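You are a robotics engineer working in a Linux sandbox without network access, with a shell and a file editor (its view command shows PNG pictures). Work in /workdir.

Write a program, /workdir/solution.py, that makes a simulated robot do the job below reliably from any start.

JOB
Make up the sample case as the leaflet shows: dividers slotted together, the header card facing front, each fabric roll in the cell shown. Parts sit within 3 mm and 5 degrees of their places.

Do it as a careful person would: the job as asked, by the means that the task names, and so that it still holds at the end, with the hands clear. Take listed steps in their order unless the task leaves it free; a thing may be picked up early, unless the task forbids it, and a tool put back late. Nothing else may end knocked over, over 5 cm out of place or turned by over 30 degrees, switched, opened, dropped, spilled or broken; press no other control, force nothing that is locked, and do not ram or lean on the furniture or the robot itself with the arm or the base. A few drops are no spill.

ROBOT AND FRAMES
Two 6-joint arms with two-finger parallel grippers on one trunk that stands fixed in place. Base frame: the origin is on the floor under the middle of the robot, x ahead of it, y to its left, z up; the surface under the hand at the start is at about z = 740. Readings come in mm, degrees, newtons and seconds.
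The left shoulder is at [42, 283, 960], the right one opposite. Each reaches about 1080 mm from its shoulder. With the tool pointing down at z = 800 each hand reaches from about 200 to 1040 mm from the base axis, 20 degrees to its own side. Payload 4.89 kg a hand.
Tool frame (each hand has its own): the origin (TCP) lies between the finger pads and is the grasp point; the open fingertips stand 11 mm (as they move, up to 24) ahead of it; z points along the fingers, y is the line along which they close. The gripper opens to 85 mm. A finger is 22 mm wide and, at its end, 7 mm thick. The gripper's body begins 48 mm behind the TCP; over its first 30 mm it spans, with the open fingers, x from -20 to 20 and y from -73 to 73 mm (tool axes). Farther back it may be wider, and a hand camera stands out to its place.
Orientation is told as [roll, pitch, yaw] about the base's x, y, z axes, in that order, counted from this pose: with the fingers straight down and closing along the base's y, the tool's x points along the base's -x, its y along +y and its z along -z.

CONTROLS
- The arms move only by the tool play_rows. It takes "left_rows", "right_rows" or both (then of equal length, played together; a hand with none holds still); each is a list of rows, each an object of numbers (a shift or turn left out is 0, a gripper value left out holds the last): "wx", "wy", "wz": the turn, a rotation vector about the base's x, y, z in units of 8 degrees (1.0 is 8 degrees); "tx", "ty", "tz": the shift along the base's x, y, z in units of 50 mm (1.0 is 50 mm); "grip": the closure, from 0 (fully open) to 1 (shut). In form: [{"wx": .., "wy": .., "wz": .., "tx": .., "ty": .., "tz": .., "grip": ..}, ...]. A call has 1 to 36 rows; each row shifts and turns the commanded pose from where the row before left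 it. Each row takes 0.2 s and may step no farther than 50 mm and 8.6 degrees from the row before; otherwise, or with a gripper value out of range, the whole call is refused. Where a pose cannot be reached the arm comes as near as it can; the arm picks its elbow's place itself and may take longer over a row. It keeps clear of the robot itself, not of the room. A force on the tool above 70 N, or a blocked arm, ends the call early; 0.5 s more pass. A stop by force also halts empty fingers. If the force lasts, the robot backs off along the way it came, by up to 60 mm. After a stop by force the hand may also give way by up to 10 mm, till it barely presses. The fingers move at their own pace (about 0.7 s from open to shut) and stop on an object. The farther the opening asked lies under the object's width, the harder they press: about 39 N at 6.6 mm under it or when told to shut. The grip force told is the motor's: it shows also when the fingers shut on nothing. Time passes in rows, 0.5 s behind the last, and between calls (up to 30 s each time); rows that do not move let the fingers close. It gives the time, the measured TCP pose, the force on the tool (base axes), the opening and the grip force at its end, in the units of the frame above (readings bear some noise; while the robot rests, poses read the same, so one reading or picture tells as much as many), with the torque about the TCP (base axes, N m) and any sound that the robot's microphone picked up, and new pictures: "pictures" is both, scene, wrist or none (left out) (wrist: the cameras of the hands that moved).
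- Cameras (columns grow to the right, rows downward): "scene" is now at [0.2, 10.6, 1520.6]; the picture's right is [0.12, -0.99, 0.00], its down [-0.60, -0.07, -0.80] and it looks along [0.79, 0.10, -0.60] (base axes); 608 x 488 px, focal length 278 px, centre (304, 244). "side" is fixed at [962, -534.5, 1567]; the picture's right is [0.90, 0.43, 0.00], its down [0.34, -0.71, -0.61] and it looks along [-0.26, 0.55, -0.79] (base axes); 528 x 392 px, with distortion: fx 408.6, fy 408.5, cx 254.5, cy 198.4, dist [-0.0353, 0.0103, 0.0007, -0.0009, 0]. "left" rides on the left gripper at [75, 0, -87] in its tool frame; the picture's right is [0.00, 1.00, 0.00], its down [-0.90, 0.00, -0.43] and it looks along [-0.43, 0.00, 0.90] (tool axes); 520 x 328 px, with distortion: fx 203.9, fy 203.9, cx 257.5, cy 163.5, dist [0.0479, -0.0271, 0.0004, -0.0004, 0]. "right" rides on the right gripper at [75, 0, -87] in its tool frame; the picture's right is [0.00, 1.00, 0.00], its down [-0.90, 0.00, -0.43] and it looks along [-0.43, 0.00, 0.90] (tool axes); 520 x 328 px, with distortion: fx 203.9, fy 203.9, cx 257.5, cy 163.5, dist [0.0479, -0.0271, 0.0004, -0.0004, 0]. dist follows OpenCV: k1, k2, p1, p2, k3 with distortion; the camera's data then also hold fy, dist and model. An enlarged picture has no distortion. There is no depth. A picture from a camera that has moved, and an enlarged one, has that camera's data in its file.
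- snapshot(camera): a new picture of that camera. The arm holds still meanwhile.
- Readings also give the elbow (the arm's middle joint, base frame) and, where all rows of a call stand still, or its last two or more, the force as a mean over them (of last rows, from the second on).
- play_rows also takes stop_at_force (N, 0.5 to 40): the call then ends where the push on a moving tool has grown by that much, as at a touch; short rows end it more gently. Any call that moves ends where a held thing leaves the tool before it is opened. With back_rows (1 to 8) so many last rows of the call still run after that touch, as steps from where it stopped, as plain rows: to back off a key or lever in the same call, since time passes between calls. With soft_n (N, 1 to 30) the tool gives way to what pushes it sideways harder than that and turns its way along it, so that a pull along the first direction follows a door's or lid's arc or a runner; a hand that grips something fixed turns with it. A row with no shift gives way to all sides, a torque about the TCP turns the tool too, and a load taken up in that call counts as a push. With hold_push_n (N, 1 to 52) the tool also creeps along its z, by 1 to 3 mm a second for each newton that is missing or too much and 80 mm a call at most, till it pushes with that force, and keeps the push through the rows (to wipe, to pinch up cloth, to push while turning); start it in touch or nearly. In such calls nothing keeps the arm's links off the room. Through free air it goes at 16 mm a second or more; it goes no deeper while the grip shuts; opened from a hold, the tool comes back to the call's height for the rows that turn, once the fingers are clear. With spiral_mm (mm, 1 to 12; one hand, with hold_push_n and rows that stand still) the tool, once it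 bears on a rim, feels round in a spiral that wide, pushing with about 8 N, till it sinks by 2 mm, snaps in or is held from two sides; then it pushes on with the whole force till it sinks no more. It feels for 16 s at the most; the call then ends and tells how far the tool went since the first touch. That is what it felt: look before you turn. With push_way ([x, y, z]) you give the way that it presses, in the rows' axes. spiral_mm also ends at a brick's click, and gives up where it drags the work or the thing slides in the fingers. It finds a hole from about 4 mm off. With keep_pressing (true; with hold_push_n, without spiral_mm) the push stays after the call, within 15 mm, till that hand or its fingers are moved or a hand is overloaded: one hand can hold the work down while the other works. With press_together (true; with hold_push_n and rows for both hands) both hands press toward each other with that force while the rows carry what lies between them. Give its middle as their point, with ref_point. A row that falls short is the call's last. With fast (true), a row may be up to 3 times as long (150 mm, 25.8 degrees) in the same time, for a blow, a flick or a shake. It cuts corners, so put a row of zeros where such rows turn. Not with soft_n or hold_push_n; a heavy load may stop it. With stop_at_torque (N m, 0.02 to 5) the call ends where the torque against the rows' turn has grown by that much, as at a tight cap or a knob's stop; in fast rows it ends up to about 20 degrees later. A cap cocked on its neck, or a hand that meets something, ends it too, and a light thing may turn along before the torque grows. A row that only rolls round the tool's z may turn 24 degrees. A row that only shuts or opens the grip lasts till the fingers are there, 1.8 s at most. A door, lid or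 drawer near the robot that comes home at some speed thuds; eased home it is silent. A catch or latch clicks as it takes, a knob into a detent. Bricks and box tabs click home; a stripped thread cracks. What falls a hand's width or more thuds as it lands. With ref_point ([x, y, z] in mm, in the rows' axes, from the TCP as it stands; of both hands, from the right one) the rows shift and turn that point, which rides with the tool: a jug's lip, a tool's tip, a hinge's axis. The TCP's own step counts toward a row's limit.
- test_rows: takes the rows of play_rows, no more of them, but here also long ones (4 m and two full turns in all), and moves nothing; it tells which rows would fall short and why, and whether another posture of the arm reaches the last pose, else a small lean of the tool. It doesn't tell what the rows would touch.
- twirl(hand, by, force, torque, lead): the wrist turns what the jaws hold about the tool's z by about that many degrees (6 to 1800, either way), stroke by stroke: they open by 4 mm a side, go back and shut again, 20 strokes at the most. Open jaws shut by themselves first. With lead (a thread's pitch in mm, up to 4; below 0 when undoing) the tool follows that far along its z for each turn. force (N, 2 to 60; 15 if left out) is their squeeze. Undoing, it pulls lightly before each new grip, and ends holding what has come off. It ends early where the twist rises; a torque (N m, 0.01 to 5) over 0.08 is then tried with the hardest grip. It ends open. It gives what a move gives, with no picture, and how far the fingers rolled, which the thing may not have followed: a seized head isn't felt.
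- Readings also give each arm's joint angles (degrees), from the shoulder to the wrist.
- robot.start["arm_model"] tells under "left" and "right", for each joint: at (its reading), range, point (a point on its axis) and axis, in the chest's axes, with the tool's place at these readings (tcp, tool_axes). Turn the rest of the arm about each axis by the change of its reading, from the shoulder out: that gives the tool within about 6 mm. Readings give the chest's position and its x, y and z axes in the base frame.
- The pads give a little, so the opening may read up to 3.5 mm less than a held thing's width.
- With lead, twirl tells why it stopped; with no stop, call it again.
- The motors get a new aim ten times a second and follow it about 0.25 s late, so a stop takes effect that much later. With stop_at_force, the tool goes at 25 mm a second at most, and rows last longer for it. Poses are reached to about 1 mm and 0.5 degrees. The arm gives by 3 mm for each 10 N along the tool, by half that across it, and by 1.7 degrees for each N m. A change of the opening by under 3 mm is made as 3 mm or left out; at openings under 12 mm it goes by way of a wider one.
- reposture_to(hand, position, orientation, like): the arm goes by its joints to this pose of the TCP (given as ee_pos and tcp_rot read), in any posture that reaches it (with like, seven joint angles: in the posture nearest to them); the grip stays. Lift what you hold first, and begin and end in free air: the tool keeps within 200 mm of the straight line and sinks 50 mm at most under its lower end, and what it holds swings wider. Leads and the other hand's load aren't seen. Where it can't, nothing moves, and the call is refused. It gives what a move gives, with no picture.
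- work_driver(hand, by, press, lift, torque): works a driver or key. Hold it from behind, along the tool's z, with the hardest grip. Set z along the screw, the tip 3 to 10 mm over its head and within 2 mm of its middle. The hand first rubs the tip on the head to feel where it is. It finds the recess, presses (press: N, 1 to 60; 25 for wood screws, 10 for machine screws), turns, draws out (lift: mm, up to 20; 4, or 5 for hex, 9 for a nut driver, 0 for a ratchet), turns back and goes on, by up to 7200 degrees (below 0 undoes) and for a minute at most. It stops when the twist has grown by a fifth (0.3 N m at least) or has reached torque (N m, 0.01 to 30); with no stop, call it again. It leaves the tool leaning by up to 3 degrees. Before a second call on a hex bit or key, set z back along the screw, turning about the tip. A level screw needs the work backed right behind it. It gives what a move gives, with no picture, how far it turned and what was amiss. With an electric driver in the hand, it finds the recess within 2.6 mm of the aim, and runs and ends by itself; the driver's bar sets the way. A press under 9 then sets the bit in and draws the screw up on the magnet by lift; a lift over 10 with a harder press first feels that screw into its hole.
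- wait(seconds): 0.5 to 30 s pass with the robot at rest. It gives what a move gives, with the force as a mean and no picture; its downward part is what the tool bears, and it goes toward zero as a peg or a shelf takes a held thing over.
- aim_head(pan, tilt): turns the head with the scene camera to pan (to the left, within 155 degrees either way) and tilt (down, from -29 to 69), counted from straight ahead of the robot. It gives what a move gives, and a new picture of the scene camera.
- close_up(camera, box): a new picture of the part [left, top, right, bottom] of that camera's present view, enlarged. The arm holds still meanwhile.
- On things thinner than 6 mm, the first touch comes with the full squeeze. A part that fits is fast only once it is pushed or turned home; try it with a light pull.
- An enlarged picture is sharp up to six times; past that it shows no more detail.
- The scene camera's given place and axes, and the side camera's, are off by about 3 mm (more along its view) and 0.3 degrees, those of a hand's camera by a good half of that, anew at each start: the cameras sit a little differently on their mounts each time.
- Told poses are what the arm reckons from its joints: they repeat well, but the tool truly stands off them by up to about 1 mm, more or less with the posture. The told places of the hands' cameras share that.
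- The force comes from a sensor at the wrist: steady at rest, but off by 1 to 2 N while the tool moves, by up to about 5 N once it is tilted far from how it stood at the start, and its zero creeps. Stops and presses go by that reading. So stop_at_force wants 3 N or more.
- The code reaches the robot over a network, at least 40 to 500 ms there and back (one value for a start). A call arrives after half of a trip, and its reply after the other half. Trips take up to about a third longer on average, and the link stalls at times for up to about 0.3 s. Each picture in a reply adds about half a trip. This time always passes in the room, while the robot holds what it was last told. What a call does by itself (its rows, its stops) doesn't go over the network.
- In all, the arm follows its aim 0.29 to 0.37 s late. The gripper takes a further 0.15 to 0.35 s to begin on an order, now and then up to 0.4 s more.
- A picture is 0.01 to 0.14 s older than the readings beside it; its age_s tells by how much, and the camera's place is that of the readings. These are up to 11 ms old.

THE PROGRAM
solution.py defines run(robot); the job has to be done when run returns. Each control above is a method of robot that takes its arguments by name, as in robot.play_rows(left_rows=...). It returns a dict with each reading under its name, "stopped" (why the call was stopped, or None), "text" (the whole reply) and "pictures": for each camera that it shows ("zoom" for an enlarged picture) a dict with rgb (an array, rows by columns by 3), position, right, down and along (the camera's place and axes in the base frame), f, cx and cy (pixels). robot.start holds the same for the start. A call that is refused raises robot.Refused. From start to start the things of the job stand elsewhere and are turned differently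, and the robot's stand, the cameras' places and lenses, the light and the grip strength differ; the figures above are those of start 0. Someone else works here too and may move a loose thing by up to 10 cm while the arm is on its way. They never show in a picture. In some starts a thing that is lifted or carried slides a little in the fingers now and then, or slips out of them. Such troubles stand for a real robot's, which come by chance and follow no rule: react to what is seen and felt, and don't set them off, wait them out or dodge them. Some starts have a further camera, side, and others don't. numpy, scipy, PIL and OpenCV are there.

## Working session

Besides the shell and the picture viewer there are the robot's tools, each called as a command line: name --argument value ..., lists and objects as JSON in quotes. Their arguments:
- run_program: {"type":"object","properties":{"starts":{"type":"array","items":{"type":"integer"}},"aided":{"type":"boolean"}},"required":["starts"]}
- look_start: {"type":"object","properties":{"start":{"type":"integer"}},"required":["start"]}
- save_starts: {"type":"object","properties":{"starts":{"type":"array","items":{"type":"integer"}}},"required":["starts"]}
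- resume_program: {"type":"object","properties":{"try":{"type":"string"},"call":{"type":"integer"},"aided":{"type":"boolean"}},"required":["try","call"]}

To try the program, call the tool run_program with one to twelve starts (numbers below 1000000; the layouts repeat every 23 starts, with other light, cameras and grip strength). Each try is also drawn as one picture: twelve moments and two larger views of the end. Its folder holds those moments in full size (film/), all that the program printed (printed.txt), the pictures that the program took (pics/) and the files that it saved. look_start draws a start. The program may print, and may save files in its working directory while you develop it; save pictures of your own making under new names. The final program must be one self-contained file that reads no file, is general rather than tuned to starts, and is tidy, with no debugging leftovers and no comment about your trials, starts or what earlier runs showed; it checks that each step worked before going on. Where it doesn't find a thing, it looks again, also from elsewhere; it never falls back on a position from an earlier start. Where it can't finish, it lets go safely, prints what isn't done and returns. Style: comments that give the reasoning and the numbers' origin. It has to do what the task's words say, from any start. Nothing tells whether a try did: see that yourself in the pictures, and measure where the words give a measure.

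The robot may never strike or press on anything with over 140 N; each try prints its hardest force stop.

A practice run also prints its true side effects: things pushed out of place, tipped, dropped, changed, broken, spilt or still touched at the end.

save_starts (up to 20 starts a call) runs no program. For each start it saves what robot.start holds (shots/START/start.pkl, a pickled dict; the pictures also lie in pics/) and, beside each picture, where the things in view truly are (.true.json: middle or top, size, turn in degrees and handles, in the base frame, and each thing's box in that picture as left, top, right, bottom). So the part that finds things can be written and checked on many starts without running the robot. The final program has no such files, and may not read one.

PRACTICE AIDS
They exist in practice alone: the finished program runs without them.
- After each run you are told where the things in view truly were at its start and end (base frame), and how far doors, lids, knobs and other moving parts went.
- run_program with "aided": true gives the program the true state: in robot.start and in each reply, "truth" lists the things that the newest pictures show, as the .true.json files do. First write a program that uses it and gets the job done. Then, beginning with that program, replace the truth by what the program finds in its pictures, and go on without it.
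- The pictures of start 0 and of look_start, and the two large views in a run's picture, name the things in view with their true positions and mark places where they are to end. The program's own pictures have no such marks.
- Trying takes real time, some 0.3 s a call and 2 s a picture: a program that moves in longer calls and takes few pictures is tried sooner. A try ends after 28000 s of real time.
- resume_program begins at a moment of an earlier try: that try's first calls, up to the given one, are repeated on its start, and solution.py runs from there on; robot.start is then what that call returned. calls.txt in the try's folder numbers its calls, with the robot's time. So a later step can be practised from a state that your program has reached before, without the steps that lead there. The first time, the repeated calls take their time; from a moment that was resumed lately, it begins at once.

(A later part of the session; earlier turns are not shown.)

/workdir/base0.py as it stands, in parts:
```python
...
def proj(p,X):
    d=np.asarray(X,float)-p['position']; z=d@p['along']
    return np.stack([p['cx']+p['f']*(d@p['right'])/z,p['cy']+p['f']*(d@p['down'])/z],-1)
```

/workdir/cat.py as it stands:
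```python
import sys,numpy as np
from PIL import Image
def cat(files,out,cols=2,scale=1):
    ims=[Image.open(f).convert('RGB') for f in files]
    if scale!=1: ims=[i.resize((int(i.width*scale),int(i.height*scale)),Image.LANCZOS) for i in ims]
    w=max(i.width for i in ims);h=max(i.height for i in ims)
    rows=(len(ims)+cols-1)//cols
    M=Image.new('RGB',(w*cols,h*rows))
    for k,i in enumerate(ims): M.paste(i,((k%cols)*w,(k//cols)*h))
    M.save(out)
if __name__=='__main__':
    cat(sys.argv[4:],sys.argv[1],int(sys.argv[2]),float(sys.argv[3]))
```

View /workdir/v/a.png

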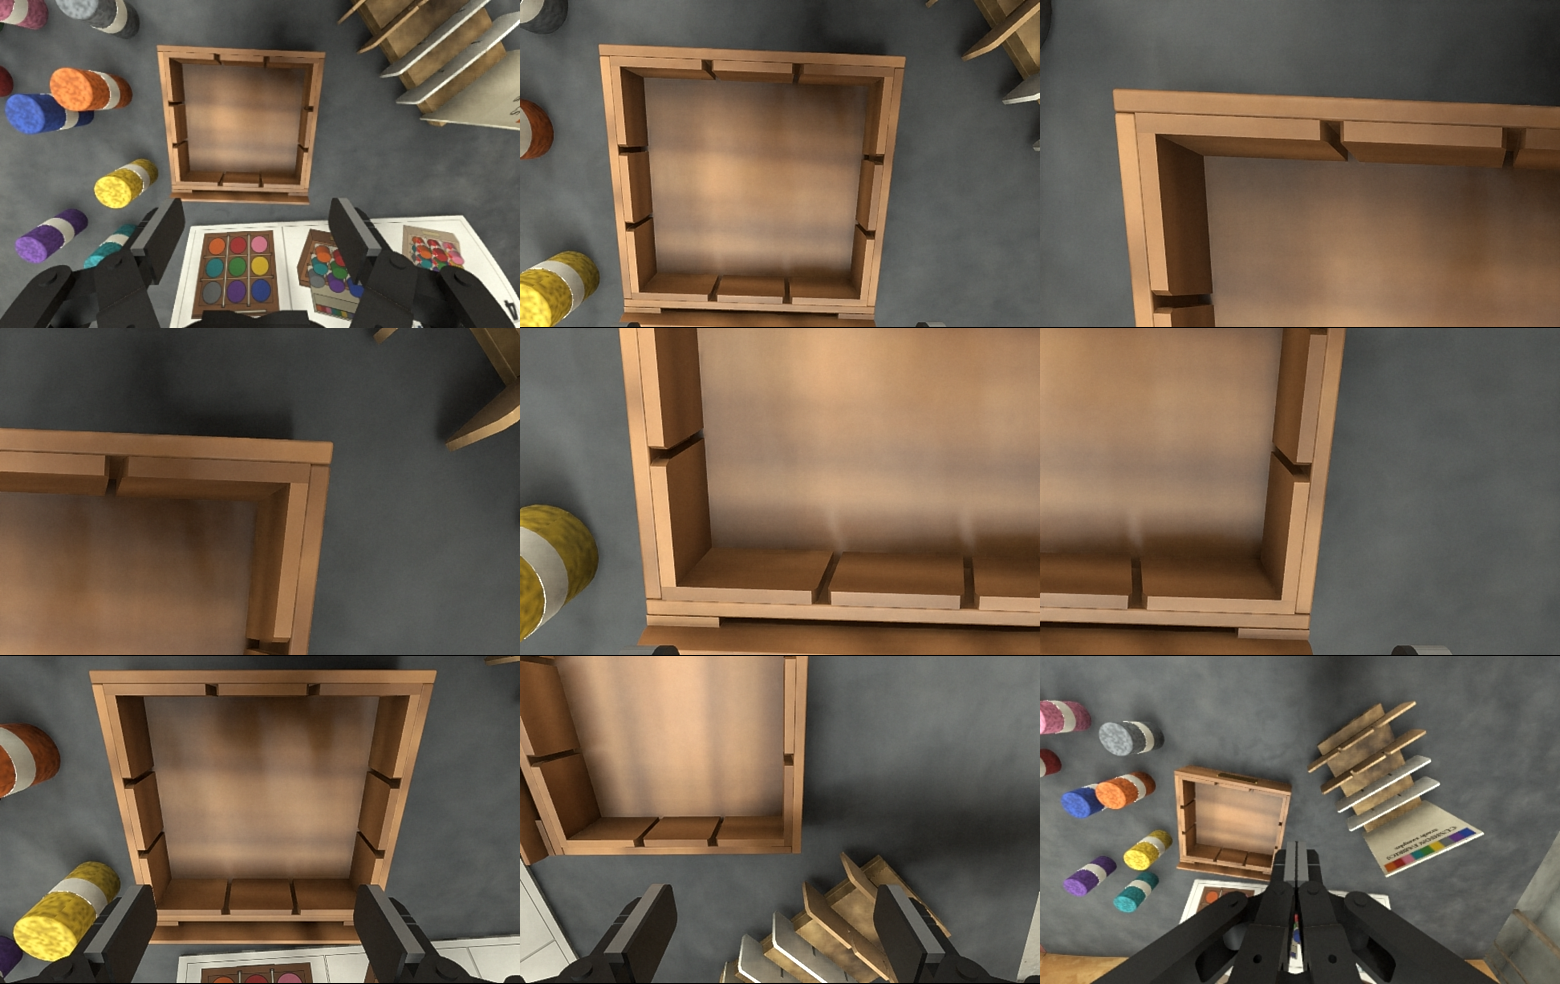

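```bash
cd /workdir; cat > tools.py <<'E'
import json,numpy as np,cv2
from PIL import Image
def load(path):
    if path.endswith('.png'): path=path[:-4]
    p=json.load(open(path+'.json'))
    for k in('position','right','down','along','dist'):
        if k in p: p[k]=np.array(p[k],float)
    p['rgb']=np.array(Image.open(path+'.png').convert('RGB')); return p
def proj(p,X):
    d=np.asarray(X,float)-p['position']; z=d@p['along']
    x=(d@p['right'])/z;y=(d@p['down'])/z
    if 'dist' in p:
        k1,k2,p1,p2,k3=p['dist']; r2=x*x+y*y; g=1+k1*r2+k2*r2*r2+k3*r2**3
        x,y=x*g+2*p1*x*y+p2*(r2+2*x*x),y*g+p1*(r2+2*y*y)+2*p2*x*y
    return np.stack([p['cx']+p['f']*x,p['cy']+p.get('fy',p['f'])*y],-1)
def rect(p,o,eu,ev,ur,vr,s,grid=0,off=0.5):
    """image of plane o+u*eu+v*ev, u to the right, v upward"""
    u=np.arange(ur[0],ur[1],1/s);v=np.arange(vr[1],vr[0],-1/s)
    U,V=np.meshgrid(u,v); X=np.array(o,float)+U[...,None]*np.array(eu)+V[...,None]*np.array(ev)
    q=proj(p,X).astype(np.float32)-off
    im=cv2.remap(p['rgb'],q[...,0],q[...,1],cv2.INTER_CUBIC)
    if grid:
        for g in np.arange(np.ceil(ur[0]/grid)*grid,ur[1],grid):
            x=int(round((g-ur[0])*s)); im[::4,x]=(0,255,255); cv2.putText(im,'%g'%g,(x+1,10),0,0.35,(255,255,0),1)
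        for g in np.arange(np.ceil(vr[0]/grid)*grid,vr[1],grid):
            y=int(round((vr[1]-g)*s))
            if y<im.shape[0]: im[y,::4]=(0,255,255); cv2.putText(im,'%g'%g,(0,y-1),0,0.35,(255,255,0),1)
    return im
def frame(yaw):
    a=np.radians(yaw); return np.array([np.cos(a),np.sin(a),0]),np.array([-np.sin(a),np.cos(a),0])
def save(im,f): Image.fromarray(im).save(f)
E
python3 - <<'E'
from tools import *
P='runs/004_start0/pics/'
eu,ev=frame(-101)
ims=[rect(load(P+f),[789,-10,790],eu,ev,(-95,95),(-95,95),4.2,10) for f in('014_zoom','021_zoom')]
save(np.hstack(ims),'v/a.png')
E
```

```text
(no output)
```

View /workdir/v/a.png

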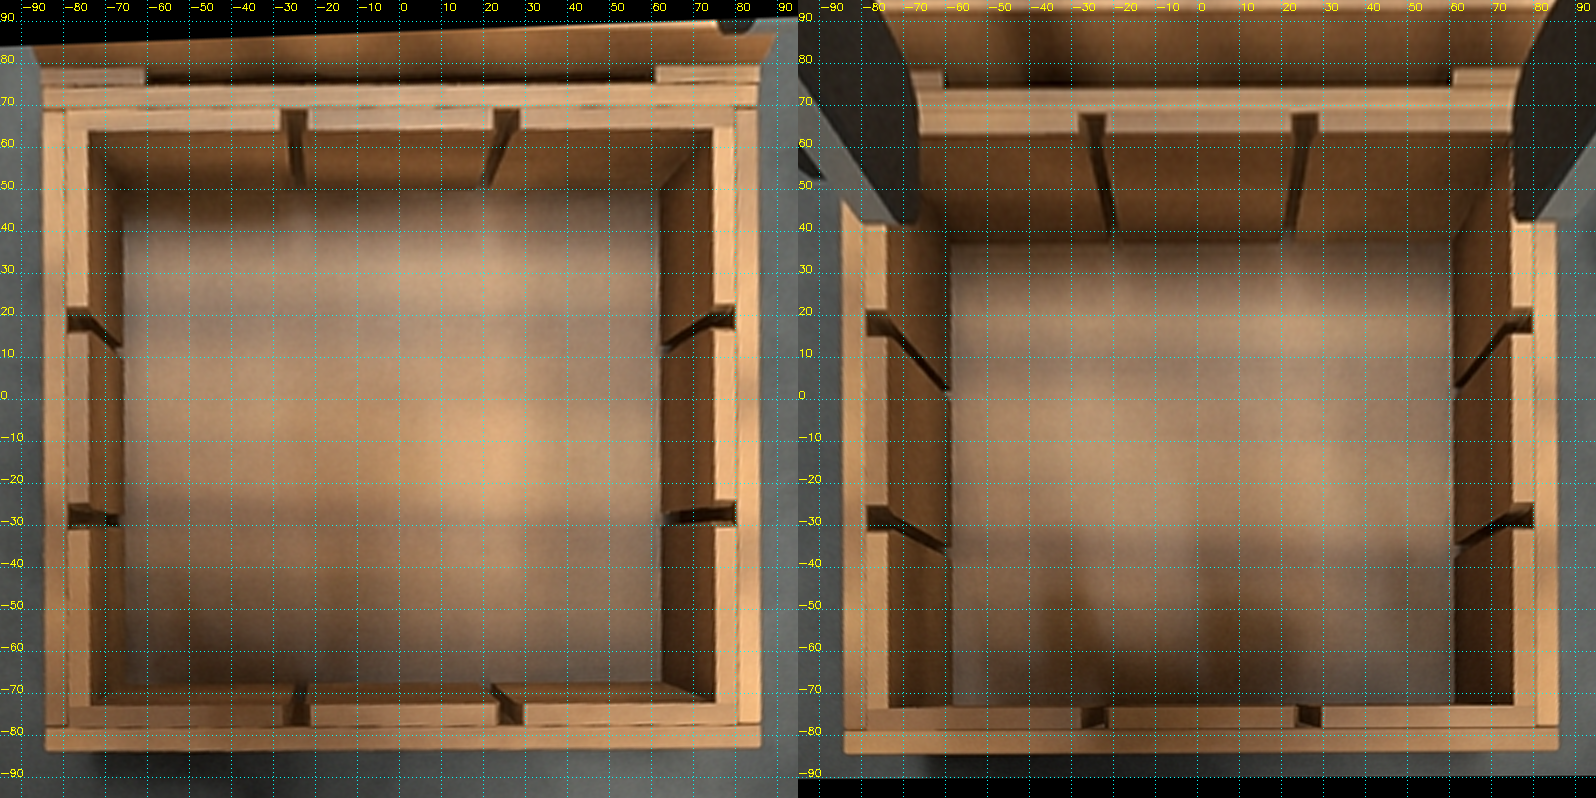

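```bash
cd /workdir; python3 - <<'E'
import json,numpy as np
Lb=np.array([60,420.]);Rb=np.array([60,-420.])
def vmax(z): return np.hypot(np.sqrt(815**2-(z+242-960)**2)+100,134)
print([ (z,round(vmax(z))) for z in (800,850,880,940,1000)])
for s in range(23):
    t=json.load(open(f'shots/{s}/pics/000_scene.true.json'))['things']
    c=np.array(t[0]['centre'][:2]); card=np.array([x for x in t if x['name']=='header card'][0]['centre'][:2])
    rolls=np.array([x['centre'][:2] for x in t if x['name']=='fabric roll'])
    dd=np.linalg.norm(rolls[:,None]-rolls[None],axis=2)+np.eye(9)*999
    print(s,'case',c,t[0]['yaw'],'dL %.0f dR %.0f'%(np.linalg.norm(c-Lb),np.linalg.norm(c-Rb)),'card dL %.0f'%np.linalg.norm(card-Lb),'rolls max dR %.0f'%np.linalg.norm(rolls-Rb,axis=1).max(),'min sep %.0f'%dd.min(),'min to case %.0f'%np.linalg.norm(rolls-c,axis=1).min())
E
cat > base0.py <<'E'
import numpy as np, pickle, os, time
from scipy.spatial.transform import Rotation as Rot
R0=np.diag([-1.,1,-1])
def rpy2R(r): return Rot.from_euler('xyz',r,degrees=True).as_matrix()@R0
def R2rpy(R): return Rot.from_matrix(R@R0.T).as_euler('xyz',degrees=True)
class Arm:
    def __init__(s,robot,side):
        s.robot=robot; s.side=side; s.take(robot.start); s.cp,s.cR=s.p,s.R
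    def take(s,r):
        s.r=r
        s.p=np.array(r[s.side+'_ee_pos'],float); s.R=rpy2R(r[s.side+'_tcp_rot'])
    def rows(s,p,R,grip=None,step=40,turn=8):
        d=np.array(p,float)-s.cp; w=Rot.from_matrix(R@s.cR.T).as_rotvec(degrees=True)
        n=int(max(1,np.ceil(np.linalg.norm(d)/step),np.ceil(np.linalg.norm(w)/turn)))
        row=dict(tx=d[0]/n/50,ty=d[1]/n/50,tz=d[2]/n/50,wx=w[0]/n/8,wy=w[1]/n/8,wz=w[2]/n/8)
        row={k:float(v) for k,v in row.items()}
        if grip is not None: row['grip']=grip
        return [row]*n
    def play(s,rows,**k):
        r=s.robot.play_rows(**{s.side+'_rows':rows},**k); s.take(r); return r
    def goR(s,p,R,grip=None,step=40,turn=8,**k):
        r=s.play(s.rows(p,R,grip,step,turn),**k)
        s.cp,s.cR=np.array(p,float),R
        if r['stopped'] or np.linalg.norm(s.p-s.cp)>5: s.cp,s.cR=s.p,s.R
        print(s.side[0],'go',np.round(p,1),np.round(R2rpy(R),1),'->',r[s.side+'_ee_pos'],r[s.side+'_tcp_rot'],'F',r[s.side+'_ft_force'],r[s.side+'_wrist_torque'],'gap',r[s.side+'_finger_gap'],r[s.side+'_grip_force'],'t',r['t'],r['stopped'] or '')
        return r
    def go(s,p,rpy,grip=None,step=40,**k): return s.goR(p,rpy2R(rpy),grip,step,**k)
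    def by(s,d,**k): return s.goR(s.cp+d,s.cR,**k)
    def grip(s,g,**k): return s.goR(s.cp,s.cR,grip=g,**k)
def proj(p,X):
    d=np.asarray(X,float)-p['position']; z=d@p['along']
    return np.stack([p['cx']+p['f']*(d@p['right'])/z,p['cy']+p['f']*(d@p['down'])/z],-1)
def frame(yaw):
    a=np.radians(yaw); return np.array([np.cos(a),np.sin(a),0]),np.array([-np.sin(a),np.cos(a),0])
def handcam(arm):
    R=arm.R
    return dict(position=arm.p+R@[75,0,-87.],right=R@[0,1,0.],down=R@[-0.9030,0,-0.4297],along=R@[-0.4297,0,0.9030],f=203.9,cx=257.5,cy=163.5)
def zoomat(robot,name,cam,X,rad,W=520,H=328):
    q=proj(cam,X); r=rad*cam['f']/((np.array(X)-cam['position'])@cam['along'])
    w=max(r*W/H,W/12);h=w*H/W
    x0=np.clip(q[0]-w,0,W-2*w);y0=np.clip(q[1]-h,0,H-2*h)
    return robot.close_up(camera=name,box=[float(x0),float(y0),float(x0+2*w),float(y0+2*h)])
E
cat base0.py > solution.py; cat >> solution.py <<'E'
def run(robot):
    L=Arm(robot,'left'); Rr=Arm(robot,'right')
    T=robot.start['truth']; case=T[0]
    c=np.array(case['centre']);c[2]=0; eu,ev=frame(case['yaw']); Z=np.array([0,0,1.])
    # details of grooves
    L.go(c+30*ev+Z*850,[0,0,-11])
    cam=handcam(L)
    for X in [(-25,68,775),(25,68,775),(-77,19,775),(77,-28,775),(-60,78,788),(0,-70,785)]:
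        zoomat(robot,'left',cam,c+X[0]*eu+X[1]*ev+Z*X[2],20)
    L.go(c+Z*900,[0,0,-11])
    L.go(c+140*ev*0+40*eu*0+Z*900+ev*30,[0,0,-101])
    # grip left wall and drag
    p=c-80.5*eu-5*ev
    L.go(p+Z*860,[0,0,-11],grip=0.55)
    L.go(p+Z*790,[0,0,-11],step=20)
    L.grip(1.0)
    L.by([0,0,15],step=5); print(robot.wait(seconds=0.5)['text'])
    L.by([0,0,-15],step=5)
    L.by([-80,15,0],step=10,pictures='both')
    L.grip(0.55)
    L.by([0,0,120])
    # long divider
    d=[t for t in T if t['name']=='long divider'][0]
    p=np.array(d['centre']); yaw=d['yaw']
    L.go([p[0],p[1],900],[0,0,yaw],grip=0.75,pictures='wrist')
    L.go([p[0],p[1],796],[0,0,yaw],step=20,pictures='wrist')
    L.grip(1.0,pictures='wrist')
    L.by([0,0,100],step=20,pictures='wrist'); print(robot.wait(seconds=0.5)['left_mean force'])
    L.go([640,80,930],[0,0,0],pictures='wrist')
    Rr.go([600,-60,905],[45,0,0])
    Rr.goR([640,-70,900],rpy2R([0,-50,90]),pictures='both')
    cam=handcam(Rr)
    zoomat(robot,'right',cam,L.p-Z*25,60)
    for dx in (-60,0,60): zoomat(robot,'right',cam,L.p-Z*25+[dx,0,0],25)
    zoomat(robot,'left',handcam(L),L.p+[-50,0,-10],35)
E
```

```text
[(800, 921), (850, 914), (880, 909), (940, 894), (1000, 875)]
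0 case [789. -10.] -101.0 dL 846 dR 836 card dL 734 rolls max dR 894 min sep 58 min to case 159
1 case [785.  23.] -87.0 dL 827 dR 850 card dL 905 rolls max dR 946 min sep 73 min to case 166
2 case [835. 128.] 91.0 dL 828 dR 949 card dL 853 rolls max dR 957 min sep 65 min to case 186
3 case [852. 106.] -90.0 dL 852 dR 951 card dL 924 rolls max dR 981 min sep 71 min to case 160
4 case [830. -20.] -89.0 dL 887 dR 868 card dL 888 rolls max dR 902 min sep 66 min to case 168
5 case [890.  70.] -96.0 dL 901 dR 964 card dL 803 rolls max dR 995 min sep 69 min to case 189
6 case [818. -58.] 85.0 dL 896 dR 840 card dL 878 rolls max dR 970 min sep 67 min to case 149
7 case [853. -20.] -90.0 dL 907 dR 888 card dL 951 rolls max dR 942 min sep 68 min to case 170
8 case [888. -57.] -92.0 dL 956 dR 904 card dL 813 rolls max dR 984 min sep 61 min to case 156
9 case [832.   8.] -103.0 dL 875 dR 883 card dL 860 rolls max dR 892 min sep 66 min to case 152
10 case [821.  20.] -91.0 dL 860 dR 879 card dL 844 rolls max dR 984 min sep 77 min to case 159
11 case [768.  19.] -97.0 dL 814 dR 833 card dL 706 rolls max dR 828 min sep 71 min to case 146
12 case [855. -25.] -95.0 dL 911 dR 888 card dL 925 rolls max dR 960 min sep 69 min to case 133
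13 case [823.  11.] -84.0 dL 866 dR 876 card dL 873 rolls max dR 1002 min sep 62 min to case 165
14 case [874.  62.] -108.0 dL 889 dR 946 card dL 919 rolls max dR 973 min sep 86 min to case 171
15 case [795. 113.] -92.0 dL 797 dR 908 card dL 819 rolls max dR 874 min sep 63 min to case 134
16 case [851. 157.] -105.0 dL 834 dR 979 card dL 756 rolls max dR 933 min sep 65 min to case 164
17 case [824. -31.] -83.0 dL 887 dR 857 card dL 902 rolls max dR 943 min sep 67 min to case 165
18 case [843. 126.] 93.0 dL 836 dR 955 card dL 896 rolls max dR 932 min sep 78 min to case 152
19 case [831.  51.] -98.0 dL 855 dR 903 card dL 775 rolls max dR 1015 min sep 59 min to case 161
20 case [764.  74.] -96.0 dL 784 dR 860 card dL 790 rolls max dR 955 min sep 65 min to case 154
21 case [842. 121.] -100.0 dL 837 dR 951 card dL 804 rolls max dR 983 min sep 69 min to case 167
22 case [801.  43.] -12.0 dL 831 dR 874 card dL 790 rolls max dR 907 min sep 63 min to case 145
```

run_program --starts '[0]' --aided true

```text
start 0: the program ran to its end; ended at 44 s after 31 calls; force stops 0; side effects: sc long0 is still touched; picture: runs/005_start0/film.png
truly, at the start (base frame, mm): sample case middle [789.0, -10.0, 769.0], turned -101.0 degrees; long divider middle [647.0, 182.0, 768.0], turned -57.0 degrees; cross divider middle [714.0, 226.0, 768.0], turned -57.0 degrees; long divider middle [680.0, 204.0, 768.0], turned -57.0 degrees; cross divider middle [747.0, 248.0, 768.0], turned -57.0 degrees; header card middle [778.0, 269.0, 810.0], turned -57.0 degrees; fabric roll middle [735.0, -219.0, 775.0], turned -89.0 degrees; fabric roll middle [891.0, -292.0, 775.0], turned -79.0 degrees; fabric roll middle [646.0, -127.0, 775.0], turned -95.0 degrees; fabric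 roll middle [831.0, -163.0, 775.0], turned -94.0 degrees; fabric roll middle [611.0, -289.0, 775.0], turned -86.0 degrees; fabric roll middle [931.0, -217.0, 775.0], turned -113.0 degrees; fabric roll middle [619.0, -230.0, 775.0], turned -87.0 degrees; fabric roll middle [683.0, -308.0, 775.0], turned 111.0 degrees; fabric roll middle [721.0, -163.0, 775.0], turned -92.0 degrees; slotted block middle [714.0, 226.0, 750.0], turned -57.0 degrees
truly, at the end (base frame, mm): sample case middle [778.0, 53.0, 769.0], turned -102.0 degrees; long divider middle [634.0, 80.0, 902.0], turned 0.0 degrees; cross divider middle [712.0, 230.0, 768.0], turned -57.0 degrees; long divider middle [670.0, 221.0, 768.0], turned -58.0 degrees; cross divider middle [746.0, 251.0, 768.0], turned -57.0 degrees; header card middle [775.0, 270.0, 810.0], turned -57.0 degrees; fabric roll middle [735.0, -219.0, 775.0], turned -89.0 degrees; fabric roll middle [891.0, -292.0, 775.0], turned -79.0 degrees; fabric roll middle [646.0, -127.0, 775.0], turned -95.0 degrees; fabric roll middle [831.0, -163.0, 775.0], turned -94.0 degrees; fabric roll middle [611.0, -289.0, 775.0], turned -86.0 degrees; fabric roll middle [931.0, -217.0, 775.0], turned -113.0 degrees; fabric roll middle [619.0, -230.0, 775.0], turned -87.0 degrees; fabric roll middle [683.0, -308.0, 775.0], turned 111.0 degrees; fabric roll middle [721.0, -163.0, 775.0], turned -92.0 degrees; slotted block middle [712.0, 230.0, 750.0], turned -57.0 degrees
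.  805. ] [  0.   0. -11.] -> [799.9, 69.3, 805.3] [-0.2, 0.0, -10.7] F [0.0, 0.2, -0.2] [-0.04, -0.01, -0.01] gap 0.0 31.1 t 16.2 
t: 17.4
left_ee_pos: [799.8, 69.3, 805.0]
left_tcp_rot: [-0.2, 0.0, -10.7]
left_ft_force: [0.0, 0.2, -0.4]
left_mean force: [0.07, 0.18, -0.47]
left_wrist_torque: [-0.03, -0.02, -0.01]
left_finger_gap: 0.0
left_grip_force: 31.2
left_joint angles: [15.9, 55.0, 0.0, 58.6, 113.6, 89.8, 5.2]
left_elbow: [393.0, 318.2, 1203.9]
right_ee_pos: [645.0, -364.2, 1000.1]
right_tcp_rot: [0.0, 0.1, 0.1]
right_ft_force: [-0.2, -0.2, -0.3]
right_mean force: [-0.08, -0.17, -0.3]
right_wrist_torque: [0.01, -0.04, 0.01]
right_finger_gap: 85.0
right_grip_force: 0.1
right_joint angles: [-7.7, 14.0, 0.0, 95.4, 109.3, 90.0, -7.8]
right_elbow: [163.0, -427.0, 1371.9]
chest position: [0.0, 0.1, 959.9]
chest axes: [[1.0, 0.0, 0.0], [0.0, 1.0, 0.0], [0.0, 0.0, 1.0]]
head pan, tilt: [7.0, 37.2]
l go [799.5  70.  790. ] [  0.   0. -11.] -> [800.0, 69.1, 790.5] [-0.2, 0.0, -10.7] F [0.4, 0.1, -0.2] [-0.03, 0.06, 0.0] gap 0.0 31.6 t 18.8 
l go [719.5  85.  790. ] [  0.   0. -11.] -> [720.2, 84.6, 791.0] [-0.2, -0.2, -10.8] F [4.4, -0.4, 0.3] [-0.01, 0.03, -0.03] gap 0.0 31.9 t 21.4 
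l go [719.5  85.  790. ] [  0.   0. -11.] -> [720.1, 84.5, 791.0] [-0.2, -0.1, -10.8] F [1.0, -0.3, -0.5] [0.02, 0.09, -0.02] gap 37.8 0.1 t 23.9 
l go [719.5  85.  910. ] [  0.   0. -11.] -> [719.8, 84.3, 910.4] [-0.2, -0.1, -10.8] F [-0.1, -0.2, -0.1] [0.0, -0.04, -0.02] gap 37.8 0.0 t 25.4 
l go [647. 182. 900.] [  0.   0. -57.] -> [647.0, 181.9, 900.2] [-0.1, 0.1, -57.0] F [0.3, -0.4, -0.2] [0.04, 0.02, -0.01] gap 20.7 0.0 t 27.4 
l go [647. 182. 796.] [  0.   0. -57.] -> [647.5, 181.8, 796.4] [-0.1, 0.1, -56.9] F [0.4, 0.1, -0.6] [-0.01, 0.06, 0.0] gap 20.7 0.0 t 29.5 
l go [647. 182. 796.] [  0.   0. -57.] -> [646.9, 181.2, 796.4] [-0.3, 0.0, -57.2] F [-1.5, -1.6, -0.2] [-0.02, 0.17, -0.15] gap 3.1 33.9 t 31.2 
l go [647. 182. 896.] [  0.   0. -57.] -> [647.2, 181.9, 896.4] [-0.1, 0.1, -56.9] F [0.8, -0.1, -0.5] [0.0, 0.09, -0.02] gap 2.7 33.7 t 33.1 
[0.78, -0.02, -0.69]
l go [640  80 930] [0. 0. 0.] -> [639.6, 79.3, 929.8] [0.0, 0.0, -0.3] F [0.1, 0.3, -0.9] [-0.04, 0.01, 0.0] gap 2.7 34.1 t 36.7 
r go [600 -60 905] [45.  0.  0.] -> [599.8, -60.2, 904.5] [44.6, -0.3, 0.2] F [0.2, -1.3, 0.1] [0.07, -0.05, 0.0] gap 85.0 0.1 t 39.3 
r go [640 -70 900] [  0. -50.  90.] -> [639.4, -69.9, 900.5] [-0.2, -50.0, 90.1] F [-0.7, -1.0, 0.5] [-0.05, -0.12, -0.1] gap 85.0 0.0 t 42.5
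```

```bash
cd /workdir; head -8 runs/005_start0/printed.txt | cut -c1-200; cd runs/005_start0; ls pics/*.png | tr '\n' ' '; P=pics; python3 ../../cat.py ../../v/a.png 3 1 $P/002_zoom.png $P/003_zoom.png $P/004_zoom.png $P/005_zoom.png $P/006_zoom.png $P/007_zoom.png $P/027_zoom.png $P/028_zoom.png $P/029_zoom.png $P/030_zoom.png $P/031_zoom.png $P/024_left.png
```

```text
l go [818.4 -15.7 850. ] [  0.   0. -11.] -> [817.9, -15.4, 849.8] [0.0, 0.1, -10.9] F [-0.1, 0.6, -0.2] [-0.09, -0.01, -0.02] gap 85.0 0.2 t 2.9 
l go [789. -10. 900.] [  0.   0. -11.] -> [789.2, -10.5, 900.0] [0.0, 0.0, -10.9] F [0.4, 0.5, -0.3] [-0.08, 0.06, -0.01] gap 85.0 0.1 t 5.2 
l go [818.4 -15.7 900. ] [   0.    0. -101.] -> [818.8, -16.0, 899.8] [-0.1, 0.1, -100.9] F [0.3, 0.3, -0.6] [-0.05, 0.03, -0.01] gap 85.0 0.1 t 8.4 
l go [799.5  70.  860. ] [  0.   0. -11.] -> [800.1, 69.3, 860.9] [-0.2, -0.1, -11.2] F [0.0, 0.4, -0.4] [-0.05, -0.04, 0.01] gap 38.2 0.0 t 11.6 
l go [799.5  70.  790. ] [  0.   0. -11.] -> [799.7, 69.2, 790.0] [-0.2, 0.0, -11.2] F [-0.1, 0.4, 0.0] [-0.07, -0.04, 0.0] gap 38.2 0.1 t 13.2 
l go [799.5  70.  790. ] [  0.   0. -11.] -> [799.7, 69.3, 790.0] [-0.2, 0.0, -10.7] F [-0.2, 0.3, 0.1] [-0.04, -0.04, -0.02] gap 0.0 31.2 t 14.8 
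l go [799.5  70.  805. ] [  0.   0. -11.] -> [799.9, 69.3, 805.3] [-0.2, 0.0, -10.7] F [0.0, 0.2, -0.2] [-0.04, -0.01, -0.01] gap 0.0 31.1 t 16.2 
t: 17.4
pics/000_left.png pics/000_right.png pics/000_scene.png pics/000_side.png pics/002_zoom.png pics/003_zoom.png pics/004_zoom.png pics/005_zoom.png pics/006_zoom.png pics/007_zoom.png pics/019_left.png pics/019_scene.png pics/022_left.png pics/024_left.png pics/025_left.png pics/026_left.png pics/029_left.png pics/032_right.png pics/032_scene.png pics/033_zoom.png pics/034_zoom.png pics/035_zoom.png pics/036_zoom.png pics/037_zoom.png Traceback (most recent call last):
  File "/workdir/runs/005_start0/../../cat.py", line 12, in <module>
    cat(sys.argv[4:],sys.argv[1],int(sys.argv[2]),float(sys.argv[3]))
    ~~~^^^^^^^^^^^^^^^^^^^^^^^^^^^^^^^^^^^^^^^^^^^^^^^^^^^^^^^^^^^^^^
  File "/workdir/runs/005_start0/../../cat.py", line 4, in cat
    ims=[Image.open(f).convert('RGB') for f in files]
         ~~~~~~~~~~^^^
    fp = builtins.open(filename, "rb")
FileNotFoundError: [Errno 2] No such file or directory: 'pics/027_zoom.png'
```

View /workdir/v/a.png

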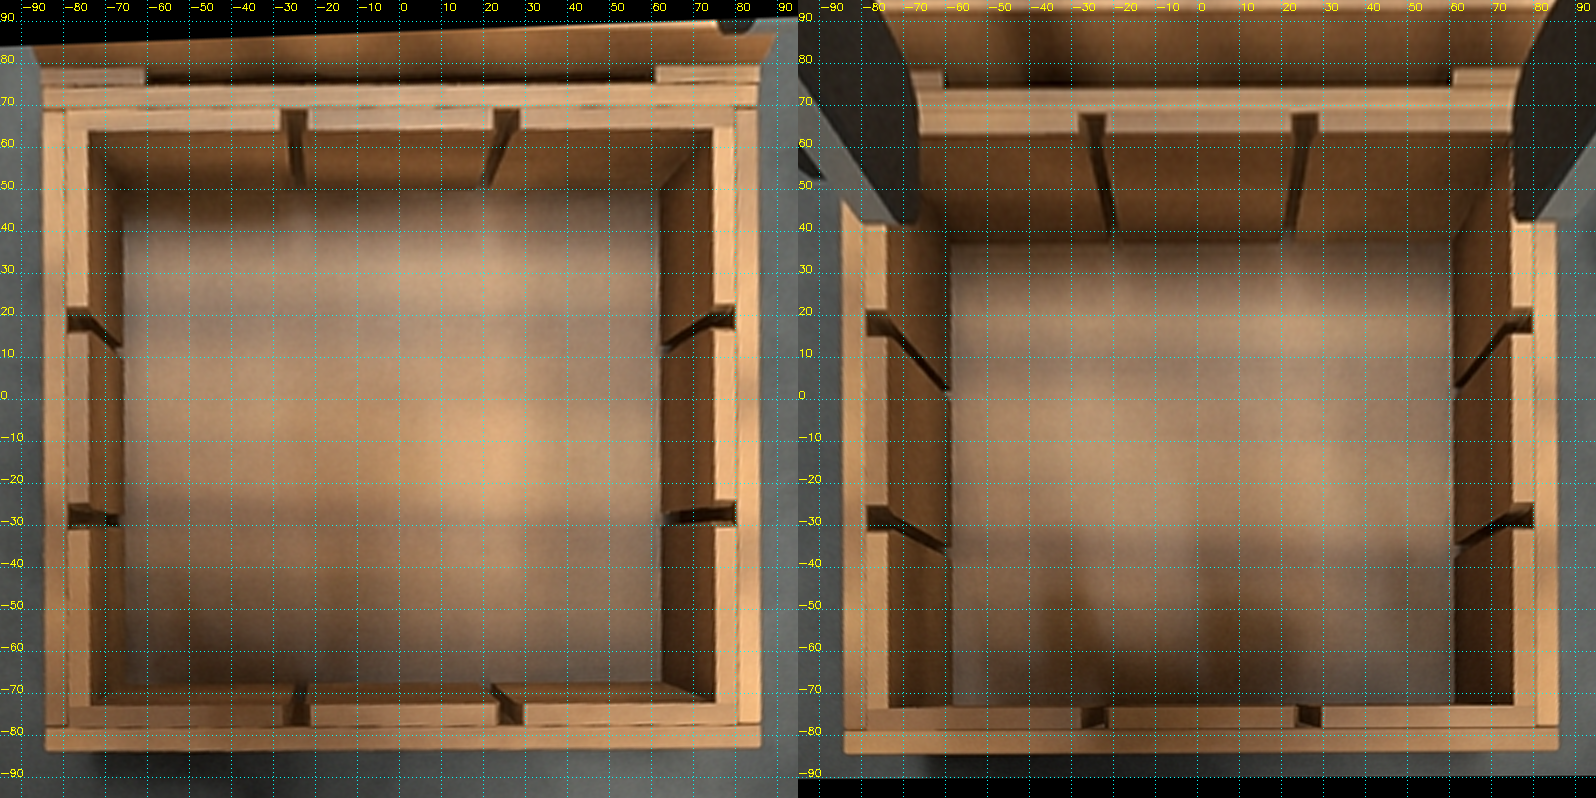

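View /workdir/runs/005_start0/film.png

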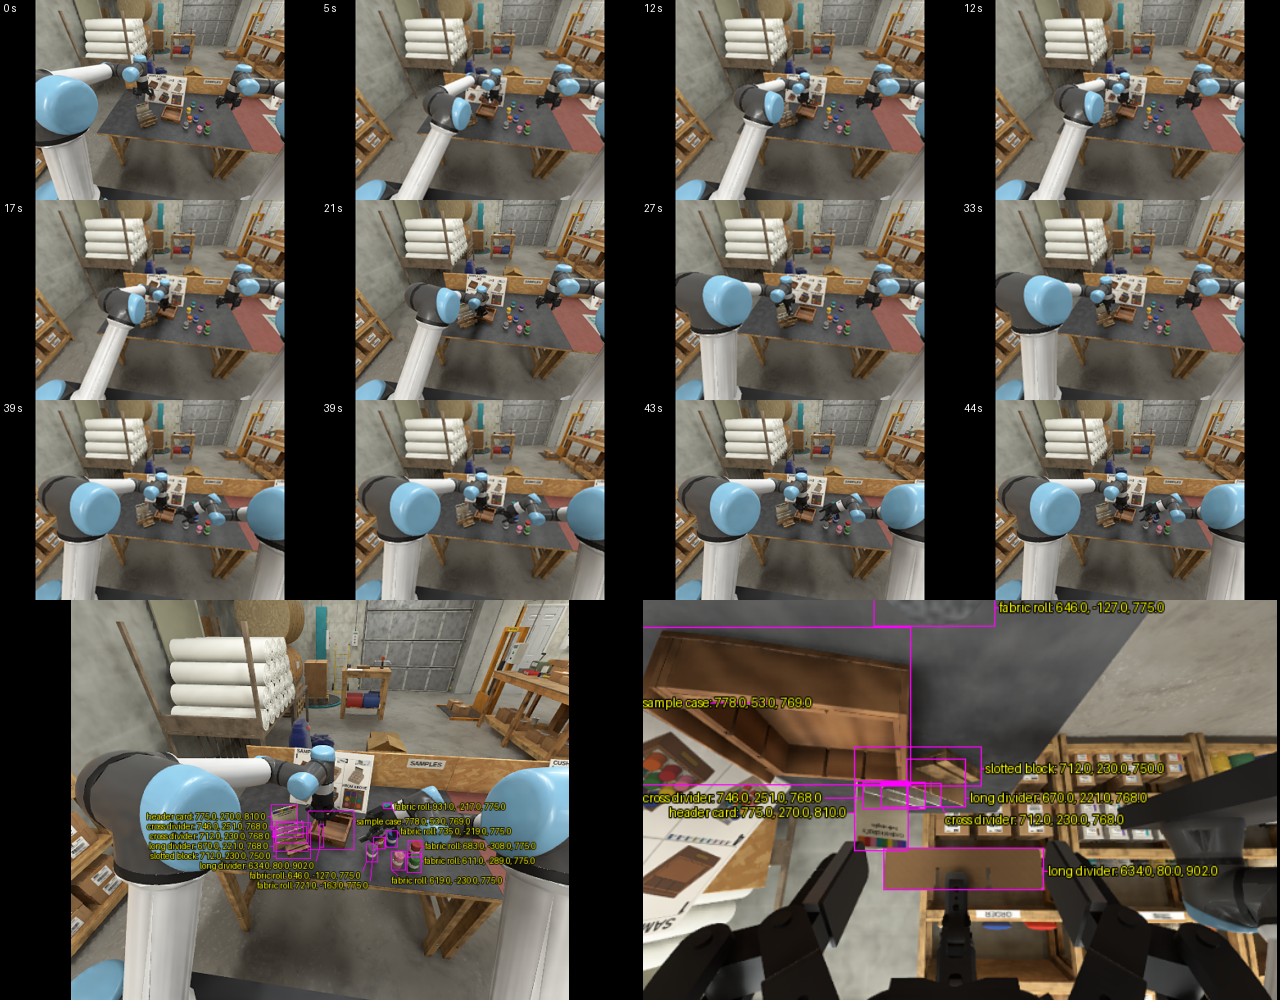

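```bash
cd /workdir/runs/005_start0; P=pics; python3 ../../cat.py ../../v/a.png 3 1 $P/002_zoom.png $P/003_zoom.png $P/004_zoom.png $P/005_zoom.png $P/006_zoom.png $P/007_zoom.png $P/033_zoom.png $P/034_zoom.png $P/035_zoom.png $P/036_zoom.png $P/037_zoom.png $P/025_left.png
```

```text
(no output)
```

View /workdir/v/a.png

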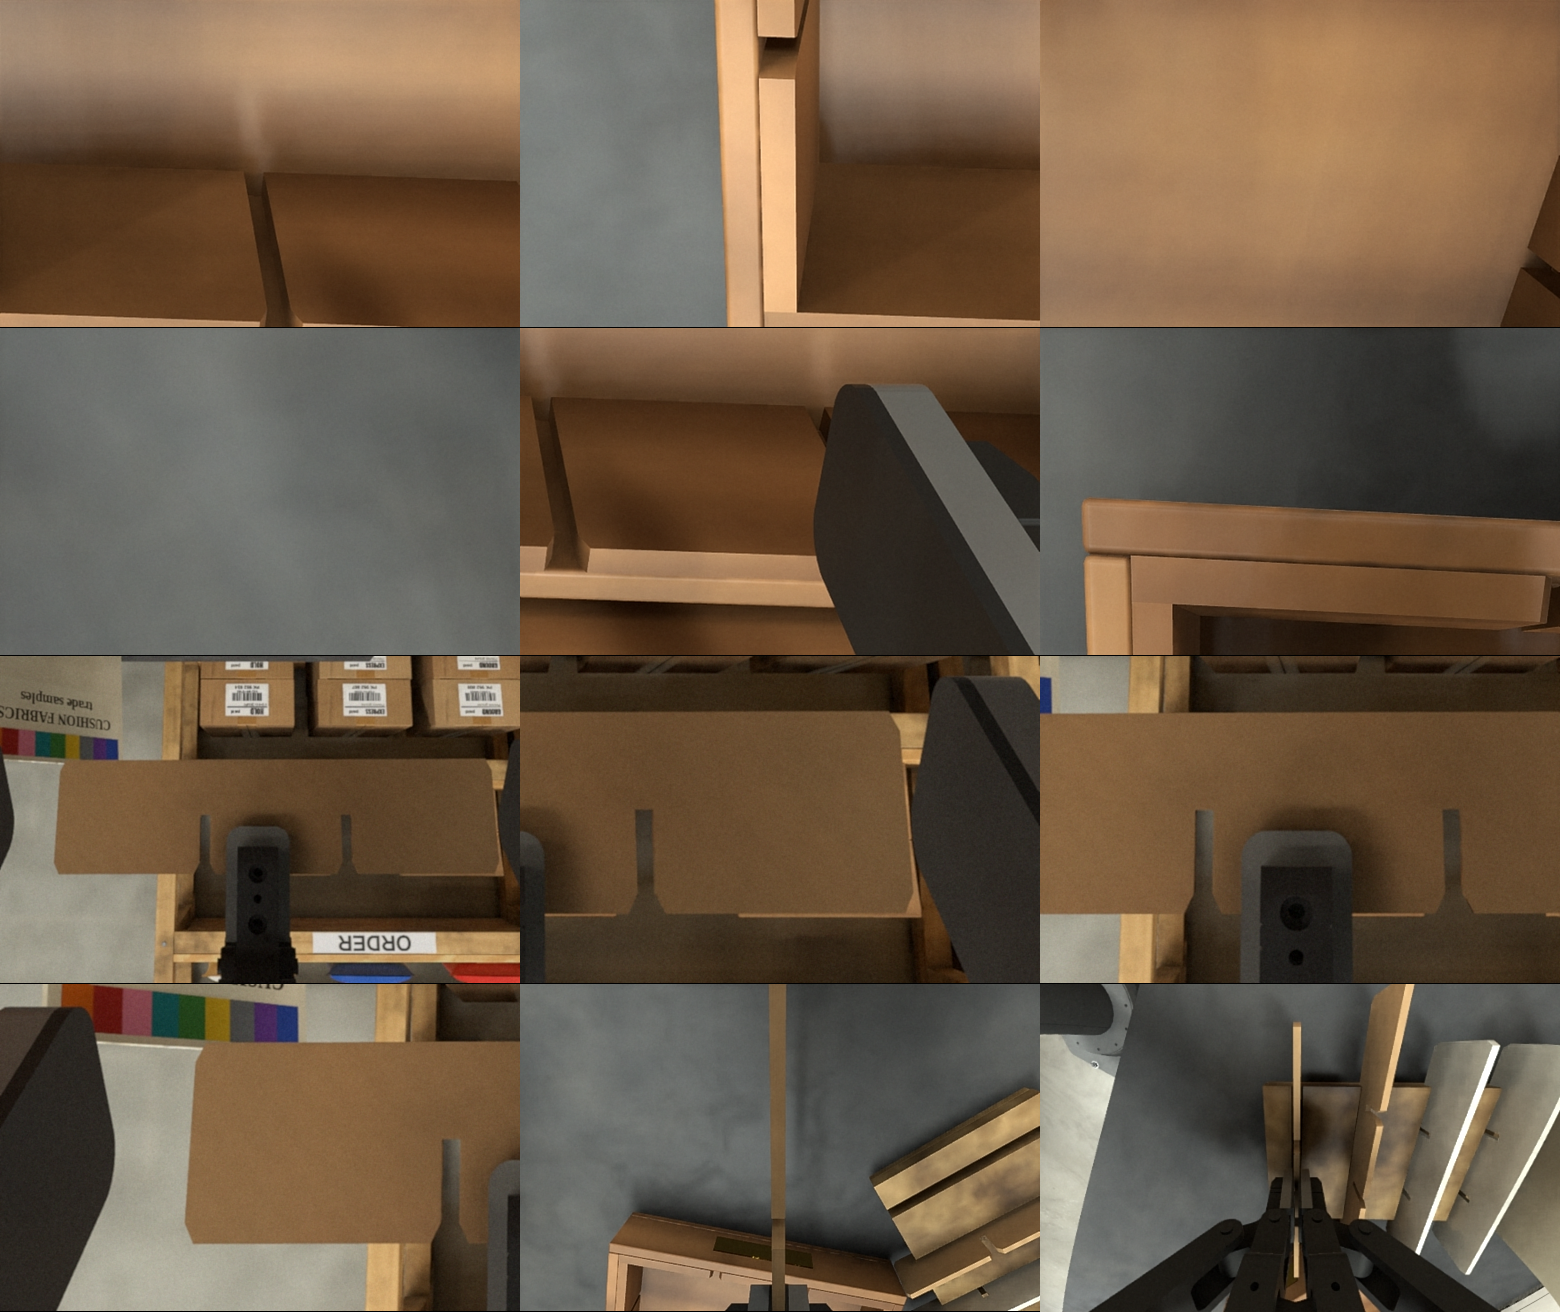

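```bash
cd /workdir
cat base0.py > solution.py; cat >> solution.py <<'E'
def run(robot):
    L=Arm(robot,'left'); Rr=Arm(robot,'right'); Z=np.array([0,0,1.])
    def T(name):
        r=robot.snapshot(camera='scene'); return [t for t in r['truth'] if t['name']==name]
    L.go([560,130,1000],[0,0,0]); Rr.goR([560,-200,1000],rpy2R([0,-64.5,90]))
    for yaw,g in [(0,1.0),(90,1.0),(90,0.53),(90,0.0)]:
        L.go([560,130,1000],[0,0,yaw],grip=g); L.by([0,0,0])
        zoomat(robot,'right',handcam(Rr),L.p+Z*60,120); print('POSE',L.p,R2rpy(L.R))
    Rr.go([500,-520,1050],[0,0,0]); L.go([450,500,1050],[0,0,0])
    case=T('sample case')[0]
    c=np.array(case['centre']);c[2]=0; eu,ev=frame(case['yaw']); yaw=case['yaw']+90
    p=c-79.5*ev
    L.go(p+Z*950,[0,0,yaw+90],grip=0.55)
    r=L.go(p+Z*850,[0,0,yaw+90],pictures='wrist')
    case=[t for t in r['truth'] if t['name']=='sample case'][0]; print(case)
    c=np.array(case['centre']);c[2]=0; eu,ev=frame(case['yaw']); yaw=case['yaw']+90; p=c-79.5*ev
    L.go(p+Z*850,[0,0,yaw+90])
    L.go(p+Z*790,[0,0,yaw+90],step=20)
    L.grip(1.0); print(robot.wait(seconds=0.5)['left_mean force'])
    L.by([0,0,12],step=5); print(robot.wait(seconds=0.5)['left_mean force'])
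    L.by([0,0,-12],step=5)
    L.by([-150,20,0],step=10,pictures='both')
    L.goR(L.cp,rpy2R([0,0,yaw+90-35]),turn=3,pictures='both')
    L.grip(0.55)
    L.by([0,0,150])
    L.go([450,500,1050],[0,0,0])
    d=min(T('fabric roll'),key=lambda t:t['centre'][0]+t['centre'][1]); p=np.array(d['centre'])
    Rr.go([p[0],p[1],900],[0,0,0],grip=0.35,pictures='wrist')
    Rr.go([p[0],p[1],812],[0,0,0],step=20,pictures='wrist')
    for g in (0.5,0.54,0.58,0.65,1.0): Rr.grip(g)
    Rr.by([0,0,60],step=20,pictures='wrist'); print(robot.wait(seconds=0.5)['right_mean force'])
    zoomat(robot,'right',handcam(Rr),Rr.p-Z*20,45)
    Rr.by([0,0,-50],step=20)
    Rr.by([0,0,-20],step=2,stop_at_force=5)
    Rr.by([0,0,0])
    Rr.by([0,0,1])
    Rr.grip(0.45)
    Rr.by([0,0,100],pictures='wrist')
E
```

```text
(no output)
```

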